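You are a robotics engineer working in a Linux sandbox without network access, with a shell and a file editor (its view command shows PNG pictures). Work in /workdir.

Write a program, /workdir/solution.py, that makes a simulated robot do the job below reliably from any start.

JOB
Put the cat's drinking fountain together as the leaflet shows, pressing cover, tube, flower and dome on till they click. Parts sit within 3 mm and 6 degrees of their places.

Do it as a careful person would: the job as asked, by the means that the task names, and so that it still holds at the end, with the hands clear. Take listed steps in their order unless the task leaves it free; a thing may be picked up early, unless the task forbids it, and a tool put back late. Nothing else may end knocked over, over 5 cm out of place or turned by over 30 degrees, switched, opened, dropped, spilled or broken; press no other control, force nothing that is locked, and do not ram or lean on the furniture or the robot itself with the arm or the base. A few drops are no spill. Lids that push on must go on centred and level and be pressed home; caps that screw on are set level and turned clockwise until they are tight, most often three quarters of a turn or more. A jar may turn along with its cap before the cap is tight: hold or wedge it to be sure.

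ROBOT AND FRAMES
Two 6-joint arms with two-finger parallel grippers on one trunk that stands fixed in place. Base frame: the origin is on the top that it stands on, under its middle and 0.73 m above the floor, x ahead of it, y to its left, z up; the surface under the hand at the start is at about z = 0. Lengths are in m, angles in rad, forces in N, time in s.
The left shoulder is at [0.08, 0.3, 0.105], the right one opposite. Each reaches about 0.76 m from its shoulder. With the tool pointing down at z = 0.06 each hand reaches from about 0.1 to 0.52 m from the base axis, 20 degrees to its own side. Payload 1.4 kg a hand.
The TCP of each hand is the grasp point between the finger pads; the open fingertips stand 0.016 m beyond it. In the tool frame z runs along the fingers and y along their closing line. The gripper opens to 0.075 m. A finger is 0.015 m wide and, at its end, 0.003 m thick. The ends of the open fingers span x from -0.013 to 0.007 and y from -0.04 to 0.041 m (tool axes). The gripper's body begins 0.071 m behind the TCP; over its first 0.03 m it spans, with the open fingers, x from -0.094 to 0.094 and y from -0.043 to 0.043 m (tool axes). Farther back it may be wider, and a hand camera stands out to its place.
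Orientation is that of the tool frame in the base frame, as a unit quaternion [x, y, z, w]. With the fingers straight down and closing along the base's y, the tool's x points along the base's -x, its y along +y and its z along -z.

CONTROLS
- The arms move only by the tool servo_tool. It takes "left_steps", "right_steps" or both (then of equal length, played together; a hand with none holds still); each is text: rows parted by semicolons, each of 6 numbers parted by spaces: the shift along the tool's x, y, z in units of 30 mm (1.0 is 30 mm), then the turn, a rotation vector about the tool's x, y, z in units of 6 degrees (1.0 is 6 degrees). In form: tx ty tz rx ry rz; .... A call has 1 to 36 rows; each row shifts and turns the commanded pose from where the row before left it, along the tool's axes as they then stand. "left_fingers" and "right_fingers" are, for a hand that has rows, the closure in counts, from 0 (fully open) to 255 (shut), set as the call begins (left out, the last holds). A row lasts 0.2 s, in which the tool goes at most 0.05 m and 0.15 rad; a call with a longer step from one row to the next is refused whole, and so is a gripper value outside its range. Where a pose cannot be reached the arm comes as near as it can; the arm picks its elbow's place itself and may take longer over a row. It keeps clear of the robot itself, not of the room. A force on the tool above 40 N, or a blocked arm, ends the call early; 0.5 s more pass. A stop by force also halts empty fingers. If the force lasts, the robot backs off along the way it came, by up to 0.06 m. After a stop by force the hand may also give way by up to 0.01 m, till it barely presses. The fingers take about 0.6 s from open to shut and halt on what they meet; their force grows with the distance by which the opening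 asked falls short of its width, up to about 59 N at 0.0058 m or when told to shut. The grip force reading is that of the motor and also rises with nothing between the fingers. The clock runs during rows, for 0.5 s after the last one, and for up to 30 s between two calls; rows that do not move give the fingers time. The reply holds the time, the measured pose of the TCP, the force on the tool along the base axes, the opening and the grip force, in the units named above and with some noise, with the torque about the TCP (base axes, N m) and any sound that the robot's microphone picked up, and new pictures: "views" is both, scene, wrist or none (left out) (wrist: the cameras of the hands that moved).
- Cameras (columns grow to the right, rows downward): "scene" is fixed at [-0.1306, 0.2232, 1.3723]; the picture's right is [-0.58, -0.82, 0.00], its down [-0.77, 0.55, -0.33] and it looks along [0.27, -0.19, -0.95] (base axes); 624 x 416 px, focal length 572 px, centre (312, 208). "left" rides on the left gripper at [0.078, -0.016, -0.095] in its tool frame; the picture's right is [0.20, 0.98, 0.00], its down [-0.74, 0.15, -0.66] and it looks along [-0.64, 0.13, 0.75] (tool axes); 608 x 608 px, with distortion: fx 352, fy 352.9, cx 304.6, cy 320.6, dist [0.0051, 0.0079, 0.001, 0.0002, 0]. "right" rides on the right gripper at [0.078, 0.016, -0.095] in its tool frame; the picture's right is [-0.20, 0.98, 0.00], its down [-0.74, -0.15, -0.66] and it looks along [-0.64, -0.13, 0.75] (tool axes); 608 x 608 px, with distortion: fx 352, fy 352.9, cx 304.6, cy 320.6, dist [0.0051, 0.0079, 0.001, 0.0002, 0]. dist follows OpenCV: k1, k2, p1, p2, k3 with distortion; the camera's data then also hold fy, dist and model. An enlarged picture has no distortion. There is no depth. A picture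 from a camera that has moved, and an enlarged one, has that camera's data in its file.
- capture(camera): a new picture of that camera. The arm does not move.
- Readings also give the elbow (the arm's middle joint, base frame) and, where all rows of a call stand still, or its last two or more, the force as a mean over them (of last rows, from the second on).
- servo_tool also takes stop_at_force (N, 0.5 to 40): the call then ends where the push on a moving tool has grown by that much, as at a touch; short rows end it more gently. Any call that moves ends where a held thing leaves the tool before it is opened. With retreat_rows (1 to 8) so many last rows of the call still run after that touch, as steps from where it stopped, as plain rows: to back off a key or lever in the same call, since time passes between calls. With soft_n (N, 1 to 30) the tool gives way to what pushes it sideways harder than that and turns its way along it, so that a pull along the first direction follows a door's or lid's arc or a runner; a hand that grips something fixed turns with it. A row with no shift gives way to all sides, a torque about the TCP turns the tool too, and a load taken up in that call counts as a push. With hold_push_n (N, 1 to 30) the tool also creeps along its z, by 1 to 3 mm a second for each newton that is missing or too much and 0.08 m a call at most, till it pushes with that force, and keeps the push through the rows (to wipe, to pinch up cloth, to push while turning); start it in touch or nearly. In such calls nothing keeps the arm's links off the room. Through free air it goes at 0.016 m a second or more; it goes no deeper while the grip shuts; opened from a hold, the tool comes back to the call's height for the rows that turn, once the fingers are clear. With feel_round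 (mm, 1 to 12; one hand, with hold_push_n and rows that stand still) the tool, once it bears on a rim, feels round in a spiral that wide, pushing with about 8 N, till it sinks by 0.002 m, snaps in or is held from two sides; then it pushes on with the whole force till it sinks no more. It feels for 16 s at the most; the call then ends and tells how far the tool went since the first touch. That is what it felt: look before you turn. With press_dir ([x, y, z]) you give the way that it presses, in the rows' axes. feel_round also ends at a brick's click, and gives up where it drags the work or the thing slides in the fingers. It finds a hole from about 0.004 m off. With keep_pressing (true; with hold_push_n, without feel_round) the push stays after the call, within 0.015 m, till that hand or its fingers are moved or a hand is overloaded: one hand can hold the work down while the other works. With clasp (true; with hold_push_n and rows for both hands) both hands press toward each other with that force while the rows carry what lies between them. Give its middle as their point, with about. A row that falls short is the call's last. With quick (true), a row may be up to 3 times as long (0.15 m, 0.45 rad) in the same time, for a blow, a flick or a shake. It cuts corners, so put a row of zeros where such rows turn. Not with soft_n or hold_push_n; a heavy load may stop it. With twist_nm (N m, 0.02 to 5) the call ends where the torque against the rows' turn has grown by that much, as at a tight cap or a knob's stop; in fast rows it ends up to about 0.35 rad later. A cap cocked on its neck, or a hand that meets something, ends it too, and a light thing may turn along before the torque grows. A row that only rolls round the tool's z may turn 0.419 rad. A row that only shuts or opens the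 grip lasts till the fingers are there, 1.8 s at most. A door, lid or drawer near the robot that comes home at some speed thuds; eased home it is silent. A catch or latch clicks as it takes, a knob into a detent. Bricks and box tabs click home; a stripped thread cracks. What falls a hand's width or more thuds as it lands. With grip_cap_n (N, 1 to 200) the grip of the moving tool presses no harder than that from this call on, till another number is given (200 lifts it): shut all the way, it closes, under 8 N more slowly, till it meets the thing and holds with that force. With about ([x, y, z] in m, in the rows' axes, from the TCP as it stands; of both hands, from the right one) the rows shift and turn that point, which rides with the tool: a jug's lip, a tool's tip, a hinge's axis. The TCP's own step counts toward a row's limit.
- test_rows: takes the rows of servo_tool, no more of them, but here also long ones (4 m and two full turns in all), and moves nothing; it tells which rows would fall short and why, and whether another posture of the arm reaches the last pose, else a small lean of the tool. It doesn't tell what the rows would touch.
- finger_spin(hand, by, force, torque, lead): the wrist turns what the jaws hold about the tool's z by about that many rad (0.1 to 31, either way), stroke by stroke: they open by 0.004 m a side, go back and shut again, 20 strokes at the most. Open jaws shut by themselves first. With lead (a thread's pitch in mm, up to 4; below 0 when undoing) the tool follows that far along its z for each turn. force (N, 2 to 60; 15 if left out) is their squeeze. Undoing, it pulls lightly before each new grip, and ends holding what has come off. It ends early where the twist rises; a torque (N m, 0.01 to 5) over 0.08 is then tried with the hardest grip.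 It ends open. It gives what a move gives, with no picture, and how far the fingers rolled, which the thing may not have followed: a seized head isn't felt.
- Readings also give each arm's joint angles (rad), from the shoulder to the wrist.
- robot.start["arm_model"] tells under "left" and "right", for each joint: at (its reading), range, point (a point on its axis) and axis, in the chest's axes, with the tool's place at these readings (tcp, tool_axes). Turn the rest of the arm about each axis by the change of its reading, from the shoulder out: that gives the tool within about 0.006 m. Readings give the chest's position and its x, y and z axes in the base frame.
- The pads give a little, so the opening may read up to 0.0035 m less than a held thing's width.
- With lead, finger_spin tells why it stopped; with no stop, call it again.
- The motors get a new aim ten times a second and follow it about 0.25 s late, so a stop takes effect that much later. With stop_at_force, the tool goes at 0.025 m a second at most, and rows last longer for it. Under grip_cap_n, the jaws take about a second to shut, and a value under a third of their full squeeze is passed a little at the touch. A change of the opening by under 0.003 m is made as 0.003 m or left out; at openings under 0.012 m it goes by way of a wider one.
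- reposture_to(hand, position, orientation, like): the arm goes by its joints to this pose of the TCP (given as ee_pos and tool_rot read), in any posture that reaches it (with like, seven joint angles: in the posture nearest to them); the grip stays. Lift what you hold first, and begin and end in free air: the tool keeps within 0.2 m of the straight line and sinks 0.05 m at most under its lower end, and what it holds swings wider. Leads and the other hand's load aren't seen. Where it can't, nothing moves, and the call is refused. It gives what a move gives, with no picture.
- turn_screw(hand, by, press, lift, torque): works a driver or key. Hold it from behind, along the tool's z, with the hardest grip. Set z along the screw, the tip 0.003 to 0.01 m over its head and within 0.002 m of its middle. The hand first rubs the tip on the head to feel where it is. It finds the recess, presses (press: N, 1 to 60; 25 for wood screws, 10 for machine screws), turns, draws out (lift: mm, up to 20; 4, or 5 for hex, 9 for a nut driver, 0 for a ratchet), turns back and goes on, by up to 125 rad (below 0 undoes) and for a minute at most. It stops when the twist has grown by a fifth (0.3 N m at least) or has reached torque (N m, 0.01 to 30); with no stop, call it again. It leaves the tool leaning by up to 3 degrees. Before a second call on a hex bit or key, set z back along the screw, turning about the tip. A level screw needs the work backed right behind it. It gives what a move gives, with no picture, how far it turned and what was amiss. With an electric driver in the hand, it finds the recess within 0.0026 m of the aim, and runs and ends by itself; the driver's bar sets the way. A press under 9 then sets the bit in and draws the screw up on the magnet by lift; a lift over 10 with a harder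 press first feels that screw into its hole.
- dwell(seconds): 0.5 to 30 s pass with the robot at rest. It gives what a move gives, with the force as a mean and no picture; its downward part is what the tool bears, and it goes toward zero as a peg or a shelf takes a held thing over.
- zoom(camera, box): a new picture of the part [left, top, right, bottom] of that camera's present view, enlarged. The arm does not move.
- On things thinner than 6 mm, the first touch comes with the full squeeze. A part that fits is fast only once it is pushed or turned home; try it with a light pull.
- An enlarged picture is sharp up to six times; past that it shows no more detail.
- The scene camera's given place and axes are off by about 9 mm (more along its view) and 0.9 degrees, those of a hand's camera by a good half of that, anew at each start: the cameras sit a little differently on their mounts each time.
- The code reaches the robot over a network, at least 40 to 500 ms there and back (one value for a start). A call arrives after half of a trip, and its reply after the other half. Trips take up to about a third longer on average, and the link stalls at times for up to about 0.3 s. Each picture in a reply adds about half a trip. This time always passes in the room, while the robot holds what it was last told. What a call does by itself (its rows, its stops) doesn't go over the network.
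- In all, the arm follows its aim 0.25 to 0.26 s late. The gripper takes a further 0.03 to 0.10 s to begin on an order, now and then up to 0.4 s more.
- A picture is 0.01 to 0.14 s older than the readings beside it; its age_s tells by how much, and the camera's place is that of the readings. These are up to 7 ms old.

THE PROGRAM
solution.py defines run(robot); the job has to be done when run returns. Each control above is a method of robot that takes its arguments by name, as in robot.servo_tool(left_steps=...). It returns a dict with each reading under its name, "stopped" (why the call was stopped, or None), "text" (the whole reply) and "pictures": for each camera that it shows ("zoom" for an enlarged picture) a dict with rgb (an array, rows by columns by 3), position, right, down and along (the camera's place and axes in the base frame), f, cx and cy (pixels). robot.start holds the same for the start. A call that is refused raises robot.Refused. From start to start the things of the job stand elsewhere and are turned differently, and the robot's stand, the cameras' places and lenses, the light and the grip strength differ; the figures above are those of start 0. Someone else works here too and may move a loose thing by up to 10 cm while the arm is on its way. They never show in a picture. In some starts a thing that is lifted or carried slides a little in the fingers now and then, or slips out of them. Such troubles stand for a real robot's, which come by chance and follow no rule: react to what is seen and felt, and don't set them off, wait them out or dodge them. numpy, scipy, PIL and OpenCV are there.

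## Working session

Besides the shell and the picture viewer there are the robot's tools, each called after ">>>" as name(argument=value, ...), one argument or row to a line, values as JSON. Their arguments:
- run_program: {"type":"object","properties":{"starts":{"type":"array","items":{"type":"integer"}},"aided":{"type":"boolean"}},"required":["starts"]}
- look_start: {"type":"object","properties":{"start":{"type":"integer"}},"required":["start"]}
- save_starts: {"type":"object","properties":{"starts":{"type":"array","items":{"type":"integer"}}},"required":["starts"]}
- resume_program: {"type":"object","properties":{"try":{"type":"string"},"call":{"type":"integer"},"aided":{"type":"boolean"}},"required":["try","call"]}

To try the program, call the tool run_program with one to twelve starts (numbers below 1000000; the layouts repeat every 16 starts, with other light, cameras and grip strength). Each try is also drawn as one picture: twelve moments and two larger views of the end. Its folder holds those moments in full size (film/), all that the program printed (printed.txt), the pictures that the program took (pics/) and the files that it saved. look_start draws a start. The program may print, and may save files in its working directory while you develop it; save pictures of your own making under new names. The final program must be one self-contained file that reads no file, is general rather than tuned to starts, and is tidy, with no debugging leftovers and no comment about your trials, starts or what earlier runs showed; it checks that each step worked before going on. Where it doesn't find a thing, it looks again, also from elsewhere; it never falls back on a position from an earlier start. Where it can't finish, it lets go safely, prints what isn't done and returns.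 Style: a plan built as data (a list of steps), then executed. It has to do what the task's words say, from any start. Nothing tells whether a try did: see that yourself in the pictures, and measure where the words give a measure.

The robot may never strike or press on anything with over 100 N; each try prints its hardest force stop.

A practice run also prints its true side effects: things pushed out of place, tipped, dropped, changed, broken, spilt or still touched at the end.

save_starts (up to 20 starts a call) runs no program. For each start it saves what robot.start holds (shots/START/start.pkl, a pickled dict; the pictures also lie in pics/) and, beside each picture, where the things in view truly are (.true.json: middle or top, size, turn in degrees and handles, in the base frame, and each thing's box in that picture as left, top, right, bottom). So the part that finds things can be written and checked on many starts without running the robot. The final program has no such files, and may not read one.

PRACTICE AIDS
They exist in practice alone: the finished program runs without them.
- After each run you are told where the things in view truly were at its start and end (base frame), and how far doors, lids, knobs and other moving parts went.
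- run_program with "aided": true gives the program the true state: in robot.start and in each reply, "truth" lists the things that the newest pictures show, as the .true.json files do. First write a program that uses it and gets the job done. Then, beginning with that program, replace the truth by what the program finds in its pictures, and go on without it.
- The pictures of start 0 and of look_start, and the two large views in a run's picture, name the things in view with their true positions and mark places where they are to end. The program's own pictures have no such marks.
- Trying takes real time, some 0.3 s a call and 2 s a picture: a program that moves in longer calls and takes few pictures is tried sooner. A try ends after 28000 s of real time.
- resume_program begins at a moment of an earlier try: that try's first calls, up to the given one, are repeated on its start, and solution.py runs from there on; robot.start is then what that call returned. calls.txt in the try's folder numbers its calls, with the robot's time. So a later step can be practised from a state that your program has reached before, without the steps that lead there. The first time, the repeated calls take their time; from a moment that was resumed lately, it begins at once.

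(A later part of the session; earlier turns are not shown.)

```bash
cd /workdir && cat src/40_find* src/45_room* src/50_space*
```

```text
# ---------------------------------------------------------------- finding things

class TopView:
    """The pictures merged into one map of logarithmic colour at a given height."""
    CELL = 2 * MM
    LOW, HIGH = np.array([-0.06, -0.5]), np.array([0.64, 0.5])

    def __init__(self, views, level):
        self.level = level
        xs, ys = (np.arange(low, high, self.CELL) for low, high in zip(self.LOW, self.HIGH))
        points = np.stack(np.meshgrid(xs, ys, [level], indexing="ij"), -1).reshape(-1, 3)
        total, weight = np.zeros((len(points), 3)), np.zeros(len(points))
        self.best = np.zeros(len(points), int)
        best_weight = np.zeros(len(points))
        for index, view in enumerate(views):
            pixels = view.project(points)
            near = np.flatnonzero(view.contains(pixels))
            rays = view.eye - points[near]
            quality = (rays[:, 2] / np.sum(rays ** 2, 1) ** 1.25) ** 5 * sample(view.free, pixels[near])
            near, quality = near[quality > 0], quality[quality > 0]
            colour = np.log(sample(cv2.blur(view.rgb, (2, 2)), pixels[near]) + 6.0)
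            shared = weight[near] > 0.05 * quality
            if shared.sum() > 200:
                known = total[near[shared]] / weight[near[shared], None]
                good = np.minimum(quality, weight[near])[shared]
                colour += np.median((known - colour[shared])[good > np.median(good)], 0)
            total[near] += colour * quality[:, None]
            weight[near] += quality
            self.best[near[quality > best_weight[near]]] = index
            best_weight[near] = np.maximum(best_weight[near], quality)
        self.seen = (weight > 0).reshape(len(xs), len(ys))
        self.colour = (total / np.maximum(weight, 1e-30)[:, None]).reshape(len(xs), len(ys), 3)

    def oddness(self, radius):
        """How much each cell stands out, leaving aside shadows and lines along the table."""
        length, odd = int(2.5 * radius / self.CELL) * 2 + 1, []
        for size in (length, 1, 1), (1, length, 1):
            apart = self.colour - median_filter(self.colour, size)
            shade = np.minimum(apart.mean(2, keepdims=True), 0)
            odd.append(np.linalg.norm(apart - 0.6 * shade, axis=2))
        return np.minimum(np.minimum(*odd), 0.5)

    def candidates(self, kind, taken, count):
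        """The most likely places of a thing, away from the cells marked as taken: for each
        its score and, for every way that the thing can lie, its best pose there."""
        def total(image, mask):
            return cv2.filter2D(image, -1, mask, borderType=cv2.BORDER_CONSTANT)

        seen = self.seen * (1 - cv2.dilate(taken, np.ones((7, 7))))
        tint = LOOKS[kind].tint
        feature = (self.colour @ tint if tint else self.oddness(SHAPES[kind].radius)).astype(np.float32) * seen
        scores, (leans, poses, masks) = [], footprints(kind)
        for pair in masks:
            cover = [total(seen, mask) + 1e-3 for mask in pair]
            means = [total(feature, mask) / share for mask, share in zip(pair, cover)]
            spread = sum(total(feature ** 2, mask) / share - mean ** 2
                         for mask, share, mean in zip(pair, cover, means))
            score = (means[0] - means[1]) / (np.sqrt(np.maximum(spread, 0) + 0.03) if tint else 0.12)
            scores.append(score * np.minimum(1, cover[0] ** 2 * 1.4) * np.minimum(1, cover[1] * 1.6))
        scores = np.array(scores)
        score = scores.max(0)
        peaks = np.argwhere((score == cv2.dilate(score, np.ones((9, 9)))) & (score > 0.25))
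        found = []
        for i, j in peaks[np.argsort(-score[tuple(peaks.T)])[:count]]:
            place = [*(self.LOW + np.array([i, j]) * self.CELL), 0]
            best = [np.argmax(scores[:, i, j] + 99 * (leans == lean)) for lean in LOOKS[kind].leans]
            found.append((score[i, j], [shifted(poses[k], place) for k in best]))
        return found

    def covered(self, points, large):
        """The cells of the map that lie under the given points or off the table."""
        cells = np.zeros(self.seen.shape, np.float32)
        places = np.round((points[:, :2] - self.LOW) / self.CELL).astype(int)
        cells[tuple(np.clip(places, 0, np.array(cells.shape) - 1).T)] = 1
        cells[:25], cells[:, :30], cells[:, -12:] = 1, 1, 1
        cells[-(20 if large else 65):] = 1
        return cv2.morphologyEx(cells, cv2.MORPH_CLOSE, np.ones((5, 5)))


@dataclass
class Looks:
    tint: tuple             # the mix of logarithmic red, green and blue in which it stands out
    leans: tuple = (0,)     # the angles from upright at which it can rest, the likeliest first


BRIGHT, DARK = (0, 0, 1), (0, -1, 0)
LOOKS = {
    "board": Looks((-1, 0, 1)),
    "basin": Looks((-2.5, 5, -2.5)),
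    "plate": Looks(BRIGHT),
    "dish": Looks(BRIGHT),
    "filter": Looks((0, -1.5, 0)),
    "foam ring": Looks((-0.6, -0.6, 1.2), (0, 90)),
    "pump": Looks(DARK, (0, 90, 180)),
    "dome": Looks((0, 1, -1), (0, 180)),
    "flower": Looks((), (0, 180)),
    "tube": Looks(BRIGHT, (90, 0)),
    "cover": Looks((), (0, 90, 180)),
    "impeller": Looks((), (0, 180, 80)),
}


@lru_cache(None)
def footprints(kind):
    """For each way that a thing can lie: its lean, its pose, and masks of its inside and of
    its surroundings."""
    shape, leans, poses, masks = SHAPES[kind], [], [], []
    for lean in LOOKS[kind].leans:
        fold = shape.fold if lean in (0, 180) else 1
        spins = np.arange(0, 360 / fold, 15) if fold and kind not in ("board", "dish") else [0]
        for spin in spins:
            pose = frame(rotation=turn(spin * DEG * Z) @ turn(lean * DEG * Y) @ turn(30 * DEG * Z * (0 < lean < 180)))
            skin = carry(pose, shape.skin)
            pose[:3, 3] = -(skin.min(0) + skin.max(0)) / 2 * [1, 1, 0] - skin.min(0) * Z
            cells = np.round(carry(pose, shape.skin)[:, :2] / TopView.CELL).astype(int)
            half = np.abs(cells).max(0) + 8
            mask = np.zeros(2 * half + 1, np.uint8)
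            mask[tuple((cells + half).T)] = 1
            mask = cv2.morphologyEx(mask, cv2.MORPH_CLOSE, np.ones((3, 3)))
            apart = cv2.distanceTransform(1 - mask, cv2.DIST_L2, 3)
            inner, outer = cv2.erode(mask, np.ones((2, 2))), (apart > 1.5) & (apart < 6)
            leans.append(lean)
            poses.append(pose)
            masks.append([(part / part.sum()).astype(np.float32) for part in (inner, outer)])
    return np.array(leans), poses, masks


def best_views(views, shape, pose, count, others=()):
    """The views that show most of a thing, and from close by."""
    points = carry(pose, shape.corners[::3])
    merits = [np.mean(~view.hidden(points, others)) ** 3 * view.f / np.linalg.norm(view.eye - pose[:3, 3])
              for view in views]
    return [views[k] for k in np.argsort(merits)[::-1][:count] if merits[k] > 0.25 * max(merits) > 0]


def spin_doubt(shape):
    return 0.0 if shape.fold == 0 else 8 * DEG


def fix_spin(view, shape, pose, others=()):
    """The pose turned about its own axis so that its edges suit the picture best."""
    if shape.fold < 2:
        return pose
    poses = [pose @ frame(rotation=turn(spin * DEG * Z)) for spin in np.arange(0, 360 / shape.fold, 4)]
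    edges = [view.visible_edges(shape, option, others) for option in poses]
    return poses[int(np.argmax([np.sum(np.exp(-edge_terms(view, *seen, option)[1] ** 2 / 8))
                                if len(seen[0]) else 0 for seen, option in zip(edges, poses)]))]


def calibrate(arms, sightings):
    """Fits the errors of both arms to what they saw of things that stand level.

    sightings: for each thing its shape, the height that it stands at, and (view, fit) pairs."""
    spreads = np.r_[np.array([0.5, 0.8, 1.4, 3.5, 1.7, 2, 0.3, 1.1]) * DEG,
                    [1.2 * MM] * 3, [1.2 * MM] * 3, [0.2 * DEG] * 3]
    views = list({view for _, _, pairs in sightings for view, _ in pairs})
    starts = [frame([*pairs[0][1].pose[:2, 3], level], swing(pairs[0][1].pose[:3, 2], Z)
                    @ pairs[0][1].pose[:3, :3]) for _, level, pairs in sightings]
    terms = []
    for index, (shape, _, pairs) in enumerate(sightings):
        for view, fit in pairs:
            doubt = fit.doubt + doubt_of(0.7 * MM, 0.2 * DEG, 0.2 * DEG if shape.fold else 10)
            terms.append((index, view, inverse(view.pose) @ fit.pose,
                          root(np.linalg.inv(doubt))))

    def unpack(values):
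        errors = dict(zip(arms, values[:34].reshape(2, -1) * spreads))
        return ({arm: arm.told.bent(errors[arm]) for arm in arms},
                {arm: nudged(arm.finger_mount, errors[arm][11:]) for arm in arms})

    def misfit(values):
        linkages, mounts = unpack(values)
        cameras = {view: view.arm.corrected(view.posture, view.reading, linkages[view.arm])
                   @ mounts[view.arm] @ view.mount for view in views}
        steps = values[34:].reshape(-1, 4) * [30 * MM, 30 * MM, 0.7 * MM, 10 * DEG]
        poses = [nudged(start, np.r_[step[:3], 0, 0, step[3]]) for start, step in zip(starts, steps)]
        return np.concatenate([values] + [weight @ between(cameras[view] @ seen, poses[index])
                                          for index, view, seen, weight in terms])

    result = least_squares(misfit, np.zeros(34 + 4 * len(sightings)), loss="soft_l1", f_scale=2,
                           max_nfev=12)
    for arm, linkage, mount in zip(arms, *(part.values() for part in unpack(result.x))):
        arm.true, arm.mount_error = linkage, mount


# ---------------------------------------------------------------- what stands where

@dataclass(eq=False)
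class Thing:
    kind: str
    pose: np.ndarray = None         # None while it is not known, or the thing is in a hand
    fitted: bool = False            # whether it has been built into the fountain
    last_seen: np.ndarray = None    # where to start looking for it once it is lost

    @property
    def shape(self):
        return SHAPES[self.kind]

    @property
    def middle(self):
        return carry(self.pose, Z * self.shape.height / 2)

    def lose(self):
        self.last_seen, self.pose, self.fitted = self.middle, None, False


BOARD_STUDS = {"holder": (-108 * MM, 60 * MM, BOARD_TOP), "peg": (-108 * MM, -60 * MM, BOARD_TOP)}
ROBOT_FEET = [box((-46, 46), (-46, 46), (0, 15)), box((-50, 38), (-42, 42), (0, 400))] + [
    box(xs, side * np.array(ys), zs) for side in (-1, 1)
    for xs, ys, zs in [((20, 104), (190, 395), (0, 12)), ((15, 100), (260, 340), (0, 120))]]


@lru_cache(None)
def robot_feet():
    return np.vstack([block.skin(5 * MM) for block in ROBOT_FEET])


class Room:
    """All that is known of the things round the robot."""

    def __init__(self):
        self.things = {}
        for kind in LOOKS:
            for name in ("first filter", "second filter") if kind == "filter" else (kind,):
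                self.things[name] = Thing(kind)
        self.board, self.basin = self.things.pop("board"), self.things["basin"]

    def __getitem__(self, name):
        return self.things[name]

    def standing(self, *without):
        return [thing for thing in self.things.values()
                if thing.pose is not None and thing not in without]

    def solids(self, *without):
        studs = BOARD_STUDS.items() if self.board.pose is not None else ()
        return ([(thing.shape, thing.pose) for thing in self.standing(*without)]
                + [(SHAPES[kind], self.board.pose @ frame(place)) for kind, place in studs])

    def cloud(self, *without):
        """Points all over everything that stands in the room."""
        return np.vstack([robot_feet()] + [carry(pose, shape.skin)
                                           for shape, pose in self.solids(*without)])

    def fence(self):
        """Points along the board's edge, and others that keep the hands from the unknown past
        its ends and its far side."""
        if self.board.pose is None:
            return np.zeros((0, 3))
        ends = np.mgrid[0:0.25:0.01, -0.43:0.44:0.86, 0:0.16:0.01].reshape(3, -1).T
        back = np.mgrid[0.24:0.25:0.1, -0.43:0.43:0.01, 0:0.3:0.01].reshape(3, -1).T
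        edge = along(self.board.shape.lines[1], 2)[:, :3] * MM
        return carry(self.board.pose, np.vstack([ends, back, edge]))

    def floor(self, points):
        """The height of the table or the board under each point."""
        if self.board.pose is None:
            return np.full(len(points), BOARD_TOP)
        local = np.abs(carry(inverse(self.board.pose), points)[:, :2])
        return BOARD_TOP * np.all(local < self.board.shape.corners.max(0)[:2], 1)

    def resting(self, shape, pose):
        """The poses in which a thing may rest there: level, or tipped over the board's edge."""
        skin = carry(pose, shape.skin[::7])
        high = self.floor(skin) > 0
        steps = [np.zeros(3)]
        if 0.1 < high.mean() < 0.97:
            axis = unit(np.cross(Z, skin[~high].mean(0) - skin[high].mean(0)))
            steps += [axis * share * min(30 * DEG, BOARD_TOP / shape.radius) for share in (0.5, 0.9)]
        poses, middle = [], frame(skin.mean(0))
        for step in steps:
            tipped = nudged(middle, np.r_[0, 0, 0, step]) @ inverse(middle) @ pose
            points = carry(tipped, shape.skin[::7])
            poses.append(shifted(tipped, Z * np.max(self.floor(points) - points[:, 2])))
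        return poses

    def examine(self, thing, guess, views, shift=6 * MM, tilt=4 * DEG, most=3):
        """Fits a thing near a guessed pose in up to three views; None if none shows the place."""
        shape, others = thing.shape, self.solids(thing)
        chosen = best_views(views, shape, guess, most, others)
        if not chosen:
            return None
        pivot = Z * shape.height * (0.8 if guess[2, 2] > 0.5 else 0.5)
        doubt = doubt_of([shift, shift, 3 * MM], tilt, spin_doubt(shape), guess[:3, :3], pivot)
        spins = np.arange(0, 60, 15) if shape.fold == 6 and most > 1 else [0]
        fits = [max((locate(chosen[:1], shape, guess @ frame(rotation=turn(spin * DEG * Z)), doubt, others)
                     for spin in spins), key=lambda fit: fit.support)]
        if thing.kind == "dish":
            guess = fix_spin(chosen[0], shape, fits[0].pose, others)
            fits = [refine(chosen[:1], shape, guess, guess, doubt, others)]
        for view in chosen[1:]:
            last = fits[-1]
            slack = doubt_of(2.2 * MM, 0.5 * DEG, spin_doubt(shape) / 16, last.pose[:3, :3])
            fits.append(locate([view], shape, last.pose, last.doubt + slack, others, keep=2))
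        weights, supports = [3, 2, 1][:len(fits)], [fit.support for fit in fits]
        support = min(np.average(supports, weights=weights), 0.2 + min(supports[:2]))
        return Fit(fits[-1].pose, support, np.average([fit.count for fit in fits], weights=weights),
                   fits[-1].doubt)

    def best_way(self, thing, guesses, views):
        """Of the guessed ways for a thing to lie at one place, the one that explains most edges."""
        if thing is self.board:
            return self.examine(thing, guesses[0], views, tilt=0.3 * DEG)
        shape, usual = thing.shape, LOOKS[thing.kind].leans[0] * DEG
        tilt = min(5 * DEG, 1.5 * MM / shape.radius)

        def merit(pose, fit):
            if fit is None or abs((fit.pose - pose)[2] @ [0, 0, shape.height / 2, 1]) > 7 * MM:
                return -np.inf
            odds = 1 if abs(angle(fit.pose[:3, 2], Z) - usual) < 40 * DEG else 0.7
            return (fit.support - 0.25) * fit.count * odds

        poses = [pose for guess in guesses for pose in self.resting(shape, guess)]
        if len(poses) > 9:
            poses.sort(key=lambda pose: -merit(pose, self.examine(thing, pose, views, tilt=tilt, most=1)))
            del poses[4:]
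        tried = [(pose, self.examine(thing, pose, views, tilt=tilt)) for pose in poses]
        best = max(tried, key=lambda pair: merit(*pair))
        return best[1] if merit(*best) > -np.inf else None

    def suspects(self, thing, top, views):
        """Fits at the places of the map where a thing may be, the likeliest first."""
        thing.pose, found = None, []
        taken = top.covered(self.cloud(), thing.shape.radius > 0.05)
        for score, guesses in top.candidates(thing.kind, taken, 7):
            fit = self.best_way(thing, guesses, views) or Fit(self.resting(thing.shape, guesses[0])[0], 0.2, 0, None)
            fit.support *= min(1, 0.4 + 4 * fit.count / len(thing.shape.fixed_edges))
            near = thing.last_seen is not None and np.linalg.norm((fit.pose[:3, 3] - thing.last_seen)[:2]) < 0.125
            found.append((fit.support + 0.06 * min(score, 3) + 0.12 * near, fit))
            TRACE.append((thing.kind, guesses[0], score, fit))
            if fit.support > 0.64:
                break
        return [fit for _, fit in sorted(found, key=lambda pair: -pair[0])]

    def find(self, thing, top, views):
        """Looks for a thing on the map; tells whether it was found."""
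        for fit in self.suspects(thing, top, views)[:1]:
            thing.pose = fit.pose if fit.support > 0.38 else None
        return thing.pose is not None

    def sightings(self, thing, views, doubt):
        """A level thing's shape, its height, and its fit in each view that shows enough of it."""
        shape, others, pairs = thing.shape, self.solids(thing), []
        points = carry(thing.pose, shape.fixed_edges[::8, :3] * MM)
        for view in views:
            if np.mean(~view.hidden(points, others)) > (0.12 if thing is self.board else 0.6):
                fit = locate([view], shape, thing.pose, doubt, others, keep=2)
                pairs += [(view, fit)] * (fit.support > 0.5)
        return shape, 0 if thing is self.board else self.floor(thing.pose[None, :3, 3])[0], pairs


TRACE = []


# ---------------------------------------------------------------- keeping clear

def thinned(points, spacing):
    cells = np.round(points / spacing).astype(np.int64) @ [1, 1 << 16, 1 << 32]
    return points[np.unique(cells, return_index=True)[1]]


class Space:
    """The free room for one arm. All measures are clearances, told up to ENOUGH."""
    ENOUGH = 0.025

    def __init__(self, room, arm, without=(), alone=False):
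        self.room, self.arm = room, arm
        clouds = [room.cloud(*without), room.fence()] + ([] if alone else [arm.other.cloud()])
        self.points = thinned(np.vstack(clouds), 2.5 * MM)
        self.tree = cKDTree(self.points)
        self.other_tree = None if alone else cKDTree(clouds[-1])

    def for_hand(self, tool, gap):
        blocks = hand_blocks(round(gap / MM))
        corners = carry(tool, np.vstack([block.hull.points for block in blocks]))
        least = min(np.min(corners[:, 2] - self.room.floor(corners)), self.ENOUGH)
        low, high = corners.min(0) - least, corners.max(0) + least
        near = self.points[self.points[:, 2] > low[2]]
        local = carry(inverse(tool), near[np.all((near > low) & (near < high), 1)])
        return least_distance(blocks, local, least)

    def for_load(self, shape, pose):
        points = carry(pose, shape.skin[::max(1, len(shape.skin) // 700)])
        least = min(np.min(points[:, 2] - self.room.floor(points)), self.ENOUGH)
        return min(least, self.tree.query(points, distance_upper_bound=self.ENOUGH)[0].min())

    def for_posture(self, posture):
        """For the whole arm as it is, with what it holds."""
        arm, tool = self.arm, self.arm.true.pose(posture)
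        least = self.for_hand(tool, arm.gap)
        if arm.held:
            least = min(least, self.for_load(arm.held.shape, tool @ arm.grip))
        if self.other_tree:
            least = min(least, self.other_tree.query(arm.bones(posture))[0].min() - ARM_RADIUS)
        return min(least, self.tree.query(arm.bones(posture)[9:])[0].min() - ARM_RADIUS)

    def route(self, goal):
        """A chain of postures from where the arm is to the goal."""
        ends = np.array([self.arm.posture, goal])
        places = self.arm.true.pose(ends)[:, :3, 3]
        slack = np.array([self.for_posture(end) for end in ends]) - 1.5 * MM

        @lru_cache(None)
        def free(*posture):
            apart = np.linalg.norm(places - self.arm.true.pose(np.array(posture))[:3, 3], axis=1)
            return self.for_posture(np.array(posture)) > min(0.016, *(slack + 0.12 * apart))

        if all(free(*posture) for posture in sweep(*ends)):
            return ends
        nodes = np.vstack([ends, self.raised(ends)])
        costs = np.linalg.norm((nodes[:, None] - nodes) * JOINT_SWEEP, axis=2) + 0.06
        checked = set()
        for _ in range(400):
            lengths, before = dijkstra(costs, indices=1, return_predecessors=True)
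            if np.isinf(lengths[0]):
                break
            chain = [0]
            while chain[-1] != 1:
                chain.append(before[chain[-1]])
            for a, b in zip(chain, chain[1:]):
                if not free(*nodes[b]) and b != 1:
                    costs[b], costs[:, b] = np.inf, np.inf
                    break
                if (a, b) not in checked and not all(free(*q) for q in sweep(nodes[a], nodes[b])):
                    costs[a, b] = costs[b, a] = np.inf
                    break
                checked.add((a, b))
            else:
                return nodes[chain]
        raise NoWay(f"the {self.arm.name} arm finds no free way")

    def raised(self, ends):
        """Postures above the two ends of a route, and between them, with the tool tipped outward."""
        random, linkage = np.random.default_rng(0), self.arm.true
        shares = np.r_[np.zeros(70), np.ones(70), random.random(50)]
        seeds = ends[0] + shares[:, None] * (ends[1] - ends[0])
        goals = []
        for tool in linkage.pose(seeds):
            rise = random.uniform(0.01, 0.16)
            left = unit(np.cross(Z, tool[:3, 3] - linkage.points[0]))
            shift = rise * (Z + 0.25 * random.standard_normal(3))
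            goals.append(nudged(tool, np.r_[shift, -left * random.uniform(0, 4) * rise]))
        postures, reached = linkage.solve(goals, seeds)
        return postures[reached]


JOINT_SWEEP = np.array([0.4, 0.4, 0.35, 0.25, 0.2, 0.1])    # about how far a joint swings the hand


def sweep(start, end, spacing=0.012):
    """Postures along the straight way between two, the last one included."""
    count = int(np.linalg.norm((end - start) * JOINT_SWEEP) / spacing) + 1
    return np.linspace(start, end, count + 1)[1:]


def least_distance(blocks, points, limit):
    """The least distance of any point from any block, told up to the limit."""
    for block in blocks:
        reach = max(limit, 0)
        near = np.all((points > block.hull.min_bound - reach) & (points < block.hull.max_bound + reach), 1)
        limit = block.distance(points[near]).min(initial=limit)
    return limit
```

```bash
cd /workdir && cat src/55_scout* src/60_handle*
```

```text
# ---------------------------------------------------------------- looking round

# Tool poses as (heading toward the other arm, radius, height, outward pitch, roll).
LOOKOUTS = [(-4, .36, .135, 4, 0), (40, .42, .18, 20, 0), (48, .31, .165, 6, 0), (60, .27, .16, 0, 80),
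            (-10, .31, .18, 10, 110), (-20, .19, .16, 0, -45), (10, .23, .16, 0, -80),
            (40, .19, .16, 0, -80), (90, .23, .18, 10, -80), (60, .27, .18, 10, -80),
            (20, .42, .18, 20, -110)]
PARKED = (-5, .26, .16, 0, 0)


class Scout:
    """Moves the two arms through free air and looks at things."""

    def __init__(self, robot):
        self.room = Room()
        self.arms = left, right = Arm(robot, "left"), Arm(robot, "right")
        left.other, right.other = right, left

    def travel(self, arm, goal, onward=(), make_way=True):
        """Takes the arm to a posture, round whatever is in the way, provided that it could go on
        from there to the onward tool poses. The other arm may make way."""
        try:
            route = Space(self.room, arm).route(goal)
            legs = list(zip(route, route[1:]))
            arm.test([*(posture for leg in legs for posture in sweep(*leg, 0.05)),
                      *(arm.true.solve(tool, goal)[0][0] for tool in onward)])
        except NoWay:
            if not make_way or arm.other.held or self.parked(arm.other):
                raise
            self.park(arm.other)
            return self.travel(arm, goal, onward, make_way=False)
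        arm.follow([posture for leg in legs for posture in (*sweep(*leg, 0.028), leg[1], leg[1])][:-1])

    def parked(self, arm):
        return np.abs(arm.posture - arm.posture_at(*PARKED)).max() < 0.1

    def park(self, arm):
        if not self.parked(arm):
            self.travel(arm, arm.posture_at(*PARKED), make_way=False)

    def tour(self):
        """Pictures of the whole table, from the hands that are free."""
        views = []
        for arm in self.arms:
            for lookout in (*LOOKOUTS, PARKED) * (not arm.held):
                with suppress(NoWay):
                    self.travel(arm, arm.posture_at(*lookout))
                    views.append(arm.look())
        return views

    def recalibrate(self, views, sightings):
        calibrate(self.arms, [sighting for sighting in sightings if len(sighting[2]) > 1])
        for view in views:
            view.arm.place_view(view)

    def survey(self):
        """Finds all things, and from their pictures the errors of the arms."""
        for arm in self.arms:
            arm.measure_mount()
        self.understand(self.tour())

    def understand(self, views):
        room, basin, best = self.room, self.room.basin, None
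        top = TopView(views, BOARD_TOP + basin.shape.height)
        for _, (guess,) in top.candidates("basin", top.covered(room.cloud(), True), 3):
            basin.pose = shifted(guess, Z * BOARD_TOP)
            sighting = room.sightings(basin, views, doubt_of([14 * MM, 14 * MM, 8 * MM], 2.5 * DEG))
            best = sighting if best is None or len(sighting[2]) > len(best[2]) else best
            if len(best[2]) > 5:
                break
        self.recalibrate(views, [best])
        room.find(basin, TopView(views, BOARD_TOP + basin.shape.height), views)
        room.find(room.board, TopView(views, BOARD_TOP), views)
        top = TopView(views, 0.025)
        for thing in room.things.values():
            if thing.shape.radius > 0.05 and thing is not basin:
                room.find(thing, top, views)
        level = [thing for thing in (room.board, *room.standing())
                 if thing.pose is not None and angle(thing.pose[:3, 2], Z) < 2 * DEG]
        self.recalibrate(views, [room.sightings(thing, views, doubt_of(4 * MM, 0.8 * DEG, spin_doubt(thing.shape) / 8))
                                 for thing in level])
        for thing in room.board, *room.standing():
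            thing.pose = room.examine(thing, thing.pose, views, 3 * MM, 0.5 * DEG).pose
        for thing, height in (room.board, 0), (basin, BOARD_TOP):
            thing.pose = frame([*thing.pose[:2, 3], height], swing(thing.pose[:3, 2], Z) @ thing.pose[:3, :3])
        top = TopView(views, 0.025)
        for thing in room.things.values():
            if thing.pose is None:
                room.find(thing, top, views)

    def vantage(self, arm, targets, elevation=55, apart=(), distance=0.19):
        """Takes the arm's camera where it has a good view of the targets (shape, pose): from
        about that elevation, and across the lines of sight from the eyes in apart."""
        middle = np.mean([carry(pose, Z * shape.height / 2) for shape, pose in targets], 0)
        cameras = arm.true.pose(arm.lookouts) @ arm.mount
        outward = cameras[:, :3, 3] - middle
        lines = unit(outward)
        merits = -(((np.linalg.norm(outward, axis=1) - distance) / 0.08) ** 2
                   + (np.arccos(-np.sum(lines * cameras[:, :3, 2], 1)) / (24 * DEG)) ** 4
                   + ((np.arcsin(lines[:, 2]) / DEG - elevation) / 16) ** 2
                   + sum(2.5 * (lines @ unit(eye - middle)) ** 2 for eye in apart)
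                   + 1.5 * np.linalg.norm((arm.lookouts - arm.posture) * JOINT_SWEEP, axis=1))
        space, solids, options = Space(self.room, arm), self.room.solids() + list(targets), []
        solids = [(shape, pose) for shape, pose in solids if np.linalg.norm(pose[:3, 3] - middle) < 0.15]
        for k in np.argsort(-merits)[:400]:
            if space.for_posture(arm.lookouts[k]) > 0.02:
                camera = arm.camera(arm.true.pose(arm.lookouts[k]))
                options.append((merits[k] + 6 * min(camera.share_seen(*target, solids) for target in targets), k))
            if len(options) == 40:
                break
        for _, k in sorted(options, reverse=True)[:4]:
            try:
                return self.travel(arm, arm.lookouts[k])
            except NoWay:
                continue
        raise NoWay(f"the {arm.name} camera finds no place to look from")

    def nearest_arm(self, place):
        free = [arm for arm in self.arms if not arm.held]
        return min(free, key=lambda arm: np.linalg.norm(arm.told.points[0] - place))

    def inspect(self, thing):
        """Measures a loose thing from close by, from two sides; tells whether it was there."""
        room, shape, arm, views = self.room, thing.shape, self.nearest_arm(thing.middle), []
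        for _ in range(2):
            self.vantage(arm, [(shape, thing.pose)], 50, [view.eye for view in views], 0.17 + shape.radius)
            views.append(arm.look(surround(shape, thing.pose, 12 * MM)))
        fit = room.examine(thing, thing.pose, views, 3 * MM, min(6 * DEG, 2 * MM / shape.radius))
        if fit is None or fit.support < 0.5:
            NOTE("doubtful", thing, fit, [])
            guesses = [shifted(pose, thing.middle * [1, 1, 0]) for pose in footprints(thing.kind)[1]]
            fit = room.best_way(thing, guesses, views)
        NOTE("inspect", thing, fit, views[-1:])
        if fit is None or fit.support < 0.42:
            thing.pose = None
            return False
        thing.pose = fit.pose
        return True

    def look_about(self, place):
        """Pictures of the surroundings of a place, from three sides."""
        arm, views = self.nearest_arm(place), []
        for _ in range(3):
            with suppress(NoWay):
                self.vantage(arm, [(SHAPES["plate"], frame(place * [1, 1, 0]))], 70,
                             [view.eye for view in views[::2]], 0.3)
                views += [arm.look(), arm.look(surround(SHAPES["plate"], frame(place * [1, 1, 0]), 0.035))]
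        return views

    def seek(self, thing):
        """Makes sure of where a loose thing is, looking farther and farther afield if need be."""
        if thing.pose is not None:
            thing.last_seen = thing.middle
            if self.inspect(thing):
                return
        for near in [True] * (thing.last_seen is not None) + [False]:
            views = self.look_about(thing.last_seen) if near else self.tour()
            for fit in self.room.suspects(thing, TopView(views, 0.02), views)[:3]:
                thing.pose = fit.pose
                NOTE("suspect", thing, fit, [])
                if self.inspect(thing):
                    return
        raise Mishap(f"the {thing.kind} is nowhere to be seen")


def surround(shape, pose, margin):
    """Points that mark out a thing with some room round it."""
    return (carry(pose, shape.corners)[:, None] + margin * np.vstack([np.eye(3), -np.eye(3)])).reshape(-1, 3)


def NOTE(*a):
    pass


# ---------------------------------------------------------------- picking up and handing over

PAD = np.array([1, 0, 12]) * MM         # the point between the fingertips that takes hold
BACK = frame(-0.04 * Z)                 # from a grasp to where the hand waits before it
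PITCH_CHANGES = (0, 3, -3, 6, -6, 10, -10, 15, -15, 22, -22, *range(30, 340, 15))


@dataclass(frozen=True)
class Hold:
    """A way to take a thing: across a width (mm) at a height on its axis (mm), best with the tool
    tipped by the pitch (degrees) from straight down that axis."""
    width: float
    height: float
    pitch: float
    squeeze: float = 25
    spins: tuple = tuple(range(0, 360, 15))
    offset: float = 0

    def opening(self, spare):
        return min((self.width + spare) * MM, FULL_GAP)

    @property
    def closing(self):
        """The gap to ask for and the limit of the squeeze; a soft thing is only just dented."""
        return (0, self.squeeze) if self.squeeze else (self.opening(-2), 200)


@lru_cache(None)
def grips(kind, hold):
    """The poses in the tool's axes in which a thing can be so held, and the drawback of each."""
    shape, found, drawbacks = SHAPES[kind], [], []
    place, blocks = np.array([hold.offset, 0, hold.height]) * MM, hand_blocks(round(hold.width + 1))
    for change in PITCH_CHANGES:
        tipped = turn((180 - hold.pitch - change) * DEG * Y)
        for shallow in 0, 2:
            poses = [frame(PAD + shallow * MM * Z) @ inverse(frame(place, turn(spin * DEG * Z) @ tipped)) @ flip
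                     for flip in shape.flips for spin in hold.spins]
            if least_distance(blocks, carry(poses[0], shape.skin), 0) > -0.5 * MM:
                found += poses
                drawbacks += [min(abs(change), 360 - change, 20) / 25 + 0.3 * shallow] * len(poses)
    return np.array(found), np.array(drawbacks)


def right_way_up(shape, grip):
    """The same grip, with the end of a two-ended thing that is nearer the hand as its top."""
    return min((grip @ flip for flip in shape.flips), key=lambda option: option[2, 2])


def footing(arm):
    """The pose, in the tool's axes, of the spot on which the load would be stood. If the load
    is held very steeply it is let go a little tipped, so that the hand stays off the board."""
    axis, origin = arm.grip[:3, 2], arm.grip[:3, 3]
    righting = turn(unit(np.cross(axis, -Z)) * max(angle(axis, -Z) - 33 * DEG, 0))
    depth = np.min((carry(arm.grip, arm.held.shape.corners) - origin) @ righting @ axis)
    return frame(origin + depth * righting @ axis, righting @ arm.grip[:3, :3])


@dataclass
class Grasp:
    arm: Arm
    hold: Hold
    grip: np.ndarray
    opening: float
    posture: np.ndarray         # in which the arm waits before the thing
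    merit: float


def ease(linkage, postures):
    """How far postures are from the joints' limits, from 0 (at one) to 1 (well away)."""
    room = np.minimum(postures - linkage.limits[:, 0], linkage.limits[:, 1] - postures)
    return np.clip(room / 0.25, 0, 1).min(-1)


def within_reach(arm, tools, *shifts):
    """For tool poses and each shift of them: the postures, and the least ease (0 if out of reach)."""
    if not len(tools):
        return np.zeros((0, 6)), np.zeros(0)
    postures, reached = arm.true.solve(tools)
    least = ease(arm.true, postures) * reached
    for shift in shifts:
        kept = np.flatnonzero(least)
        moved = tools[kept].copy()
        moved[:, :3, 3] += (np.zeros((len(tools), 3)) + shift)[kept]
        if len(kept):
            others, reached = arm.true.solve(moved, postures[kept])
            least[kept] = np.minimum(least[kept], ease(arm.true, others) * reached)
    return postures, least


class Handler(Scout):
    """Takes things into the fingers, passes them on and stands them down."""

    def grasps(self, thing, pose, hold):
        """The ways in which either arm can take a thing at that pose, the best first."""
        options, drawbacks = grips(thing.kind, hold)
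        tools = pose @ np.linalg.inv(options)
        kept = tools[:, 2, 2] < -0.55
        tools, options, drawbacks, found = tools[kept], options[kept], drawbacks[kept], []
        for arm in self.arms:
            ahead = tools[:, :3, 3] - (tools @ BACK)[:, :3, 3]
            hovers, eases = within_reach(arm, tools @ BACK, ahead, ahead + 0.025 * Z)
            merits = eases - drawbacks - 0.3 * (1 + tools[:, 2, 2]) - arm.bad_luck(hovers)
            space = Space(self.room, arm, [thing], alone=True)
            for k in [k for k in np.argsort(-merits) if eases[k]][:250]:
                for spare in 16, 8:
                    clear = space.for_hand(tools[k], hold.opening(spare))
                    if clear > 0.7 * MM:
                        merit = merits[k] + min(clear / (6 * MM), 1) + spare / 32
                        found.append(Grasp(arm, hold, options[k], hold.opening(spare), hovers[k], merit))
                    if clear > 5 * MM or clear < -8 * MM:
                        break
        return sorted(found, key=lambda grasp: -grasp.merit)

    def take(self, thing, grasp):
        """Closes the fingers on a thing, after a last look at it from close by."""
        arm, shape, giver = grasp.arm, thing.shape, grasp.arm.other
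        handed = giver.held is thing
        pose = giver.tool @ giver.grip if handed else thing.pose
        arm.failures.append(grasp.posture)
        arm.set_fingers(grasp.opening)
        tool = pose @ inverse(grasp.grip)
        self.travel(arm, grasp.posture, [tool @ frame(0.002 * Z), shifted(tool, 0.025 * Z * (not handed))])
        arm.settle(tool @ BACK, 3 * MM)
        view = arm.look(surround(shape, pose, 8 * MM))
        view.blockers = [body for body in view.blockers if body[0] is not shape]
        doubt = doubt_of(2.2 * MM, min(3 * DEG, 1 * MM / shape.radius), spin_doubt(shape) / 4,
                         pose[:3, :3], Z * shape.height / 2)
        fit = locate([view], shape, pose, doubt, self.room.solids(thing))
        NOTE("take", thing, fit, [view], between(pose, fit.pose))
        if fit.support < 0.4:
            raise Mishap(f"the {thing.kind} is no longer where it was")
        tool = fit.pose @ inverse(grasp.grip)
        arm.settle(tool @ frame(-0.016 * Z))
        arm.reach(tool)
        NOTE("reached", between(arm.tool, tool))
        if np.linalg.norm(between(arm.tool, tool)[:3]) < 3 * MM:
            arm.set_fingers(*grasp.hold.closing)
        NOTE("gap", arm.gap)
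        if abs(arm.gap / MM - grasp.hold.width + 0.5) > 2.6:
            arm.set_fingers(grasp.opening)
            arm.glide(tool @ BACK)
            raise Mishap(f"the fingers did not close on the {thing.kind}")
        arm.failures.pop()
        arm.held, arm.hold, arm.grip = thing, grasp.hold, right_way_up(shape, grasp.grip)
        thing.pose = None
        if handed:
            giver.held = None
            giver.set_fingers(giver.hold.opening(14))
            giver.glide(giver.tool @ BACK)
        else:
            arm.glide(shifted(arm.tool, 0.025 * Z))
        self.measure_grip(arm)

    def measure_grip(self, arm):
        """Looks at what the hand holds, to see how it sits in the fingers."""
        thing, tool = arm.held, arm.tool
        view = arm.look(surround(thing.shape, tool @ arm.grip, 8 * MM))
        lever = tool[:3, :3] @ (PAD - arm.grip[:3, 3])
        for slack in 1, 2.5:
            doubt = doubt_along(tool[:3, :3], np.array([2 * slack, 0.5, 2 * slack]) * MM,
                                np.array([1.5, 5 * slack, 1.5]) * DEG, lever)
            fit = locate([view], thing.shape, tool @ arm.grip, doubt)
            NOTE("grip", thing, fit, [view], between(arm.grip, inverse(tool) @ fit.pose))
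            if fit.support > 0.48:
                arm.grip = inverse(tool) @ fit.pose
                return

    def meetings(self, giver, hold, suits):
        """Postures in which the giver can offer its load, each with the other hand's grasp."""
        taker, thing, random = giver.other, giver.held, np.random.default_rng(0)
        blocks, skin = hand_blocks(round(hold.opening(12) / MM)), hand_skin(round(giver.gap / MM))
        options, drawbacks = grips(thing.kind, hold)
        clear = np.array([least_distance(blocks, carry(grip @ inverse(giver.grip), skin), 5 * MM)
                          if suits(taker, grip) else 0 for grip in options])
        options, drawbacks = options[clear > 1.5 * MM], (drawbacks - clear / (5 * MM))[clear > 1.5 * MM]
        if not len(options):
            return
        postures = random.uniform(*(giver.told.limits.T + [[0.15], [-0.15]]), (300000, 6))
        poses = giver.true.pose(postures) @ giver.grip
        kept = np.flatnonzero(np.all(np.abs(poses[:, :3, 3] - [0.27, 0, 0.21]) < [0.08, 0.1, 0.06], 1))
        offers, picks = random.choice(kept, 12000), random.integers(len(options), size=12000)
        tools = poses[offers] @ np.linalg.inv(options)[picks]
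        kept = tools[:, :3, 2] @ unit(np.array([0.5, -taker.side, -0.8])) > 0.5
        postures, picks, tools = postures[offers[kept]], picks[kept], tools[kept]
        hovers, eases = within_reach(taker, tools @ BACK, (tools - tools @ BACK)[:, :3, 3])
        merits = (eases + ease(giver.true, postures) - drawbacks[picks] - taker.bad_luck(hovers)
                  - 0.5 * (tools[:, 2, 2] + giver.true.pose(postures)[:, 2, 2]))
        spaces = [Space(self.room, arm, alone=True) for arm in (giver, taker)]
        for k in [k for k in np.argsort(-merits) if eases[k]][:150]:
            apart = np.linalg.norm(giver.bones(postures[k])[:, None] - taker.bones(hovers[k]), axis=2).min()
            clear = min(spaces[0].for_posture(postures[k]), spaces[1].for_posture(hovers[k]))
            if apart > 2 * ARM_RADIUS + 0.05 and clear > 0.02:
                yield postures[k], Grasp(taker, hold, options[picks[k]], hold.opening(12), hovers[k], merits[k])

    def hand_over(self, giver, hold, suits):
        """Passes the load to the other hand, in a grip that suits; tells whether there was a way."""
        for posture, grasp in islice(self.meetings(giver, hold, suits), 0, 40, 4):
            NOTE("meeting", posture.round(2).tolist(), grasp.posture.round(2).tolist(), grasp.merit)
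            with suppress(NoWay):
                self.park(grasp.arm)
                self.travel(giver, posture)
                self.measure_grip(giver)
                self.take(giver.held, grasp)
                return True
        return False

    def free_spots(self, arm):
        """Poses in which the arm can stand its load upright on the board, the handiest first."""
        shape, space = arm.held.shape, Space(self.room, arm, alone=True)
        places = np.mgrid[0.18:0.48:0.02, -0.34:0.35:0.02, BOARD_TOP:1].reshape(3, -1).T
        places = places[np.argsort(np.linalg.norm(places - [0.3, 0.17 * arm.side, 0], axis=1))]
        places = places[space.tree.query(places + Z * 0.01)[0] > min(shape.radius, 0.04) + 0.015]
        for place in places[:120]:
            poses = np.array([frame(place, turn(spin * DEG * Z)) for spin in range(0, 360, 20)])
            tools = poses @ inverse(footing(arm))
            postures, eases = within_reach(arm, frame(0.03 * Z) @ tools, -0.03 * Z)
            for k in np.argsort(0.2 * np.abs(postures[:, 5]) - eases)[:9]:
                corners = carry(poses[k], shape.corners)
                if (eases[k] > 0.3 and np.all(self.room.floor(corners) > 0)
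                        and space.tree.query(corners)[0].min() > 0.015
                        and space.for_hand(tools[k], arm.hold.opening(10)) > 0.7 * MM
                        and space.for_posture(postures[k]) > 0.012):
                    yield poses[k], postures[k]
                    if shape.fold in (0, 6):
                        break

    def stand_down(self, arm, pose, posture):
        """Stands the load on a free spot."""
        self.travel(arm, posture, [pose @ inverse(footing(arm))])
        self.measure_grip(arm)
        tool = pose @ inverse(footing(arm))
        arm.settle(shifted(tool, 0.015 * Z), 2 * MM)
        arm.reach(shifted(tool, -0.5 * MM * Z))
        self.release(arm, pose)

    def release(self, arm, pose):
        """Lets go of the load, which stands at that pose, and lifts the hand clear."""
        arm.let_go().pose = pose
        arm.set_fingers(arm.hold.opening(8))
        arm.reach(shifted(arm.tool, 0.022 * Z), 6 * MM)
        arm.aim = arm.reading
```

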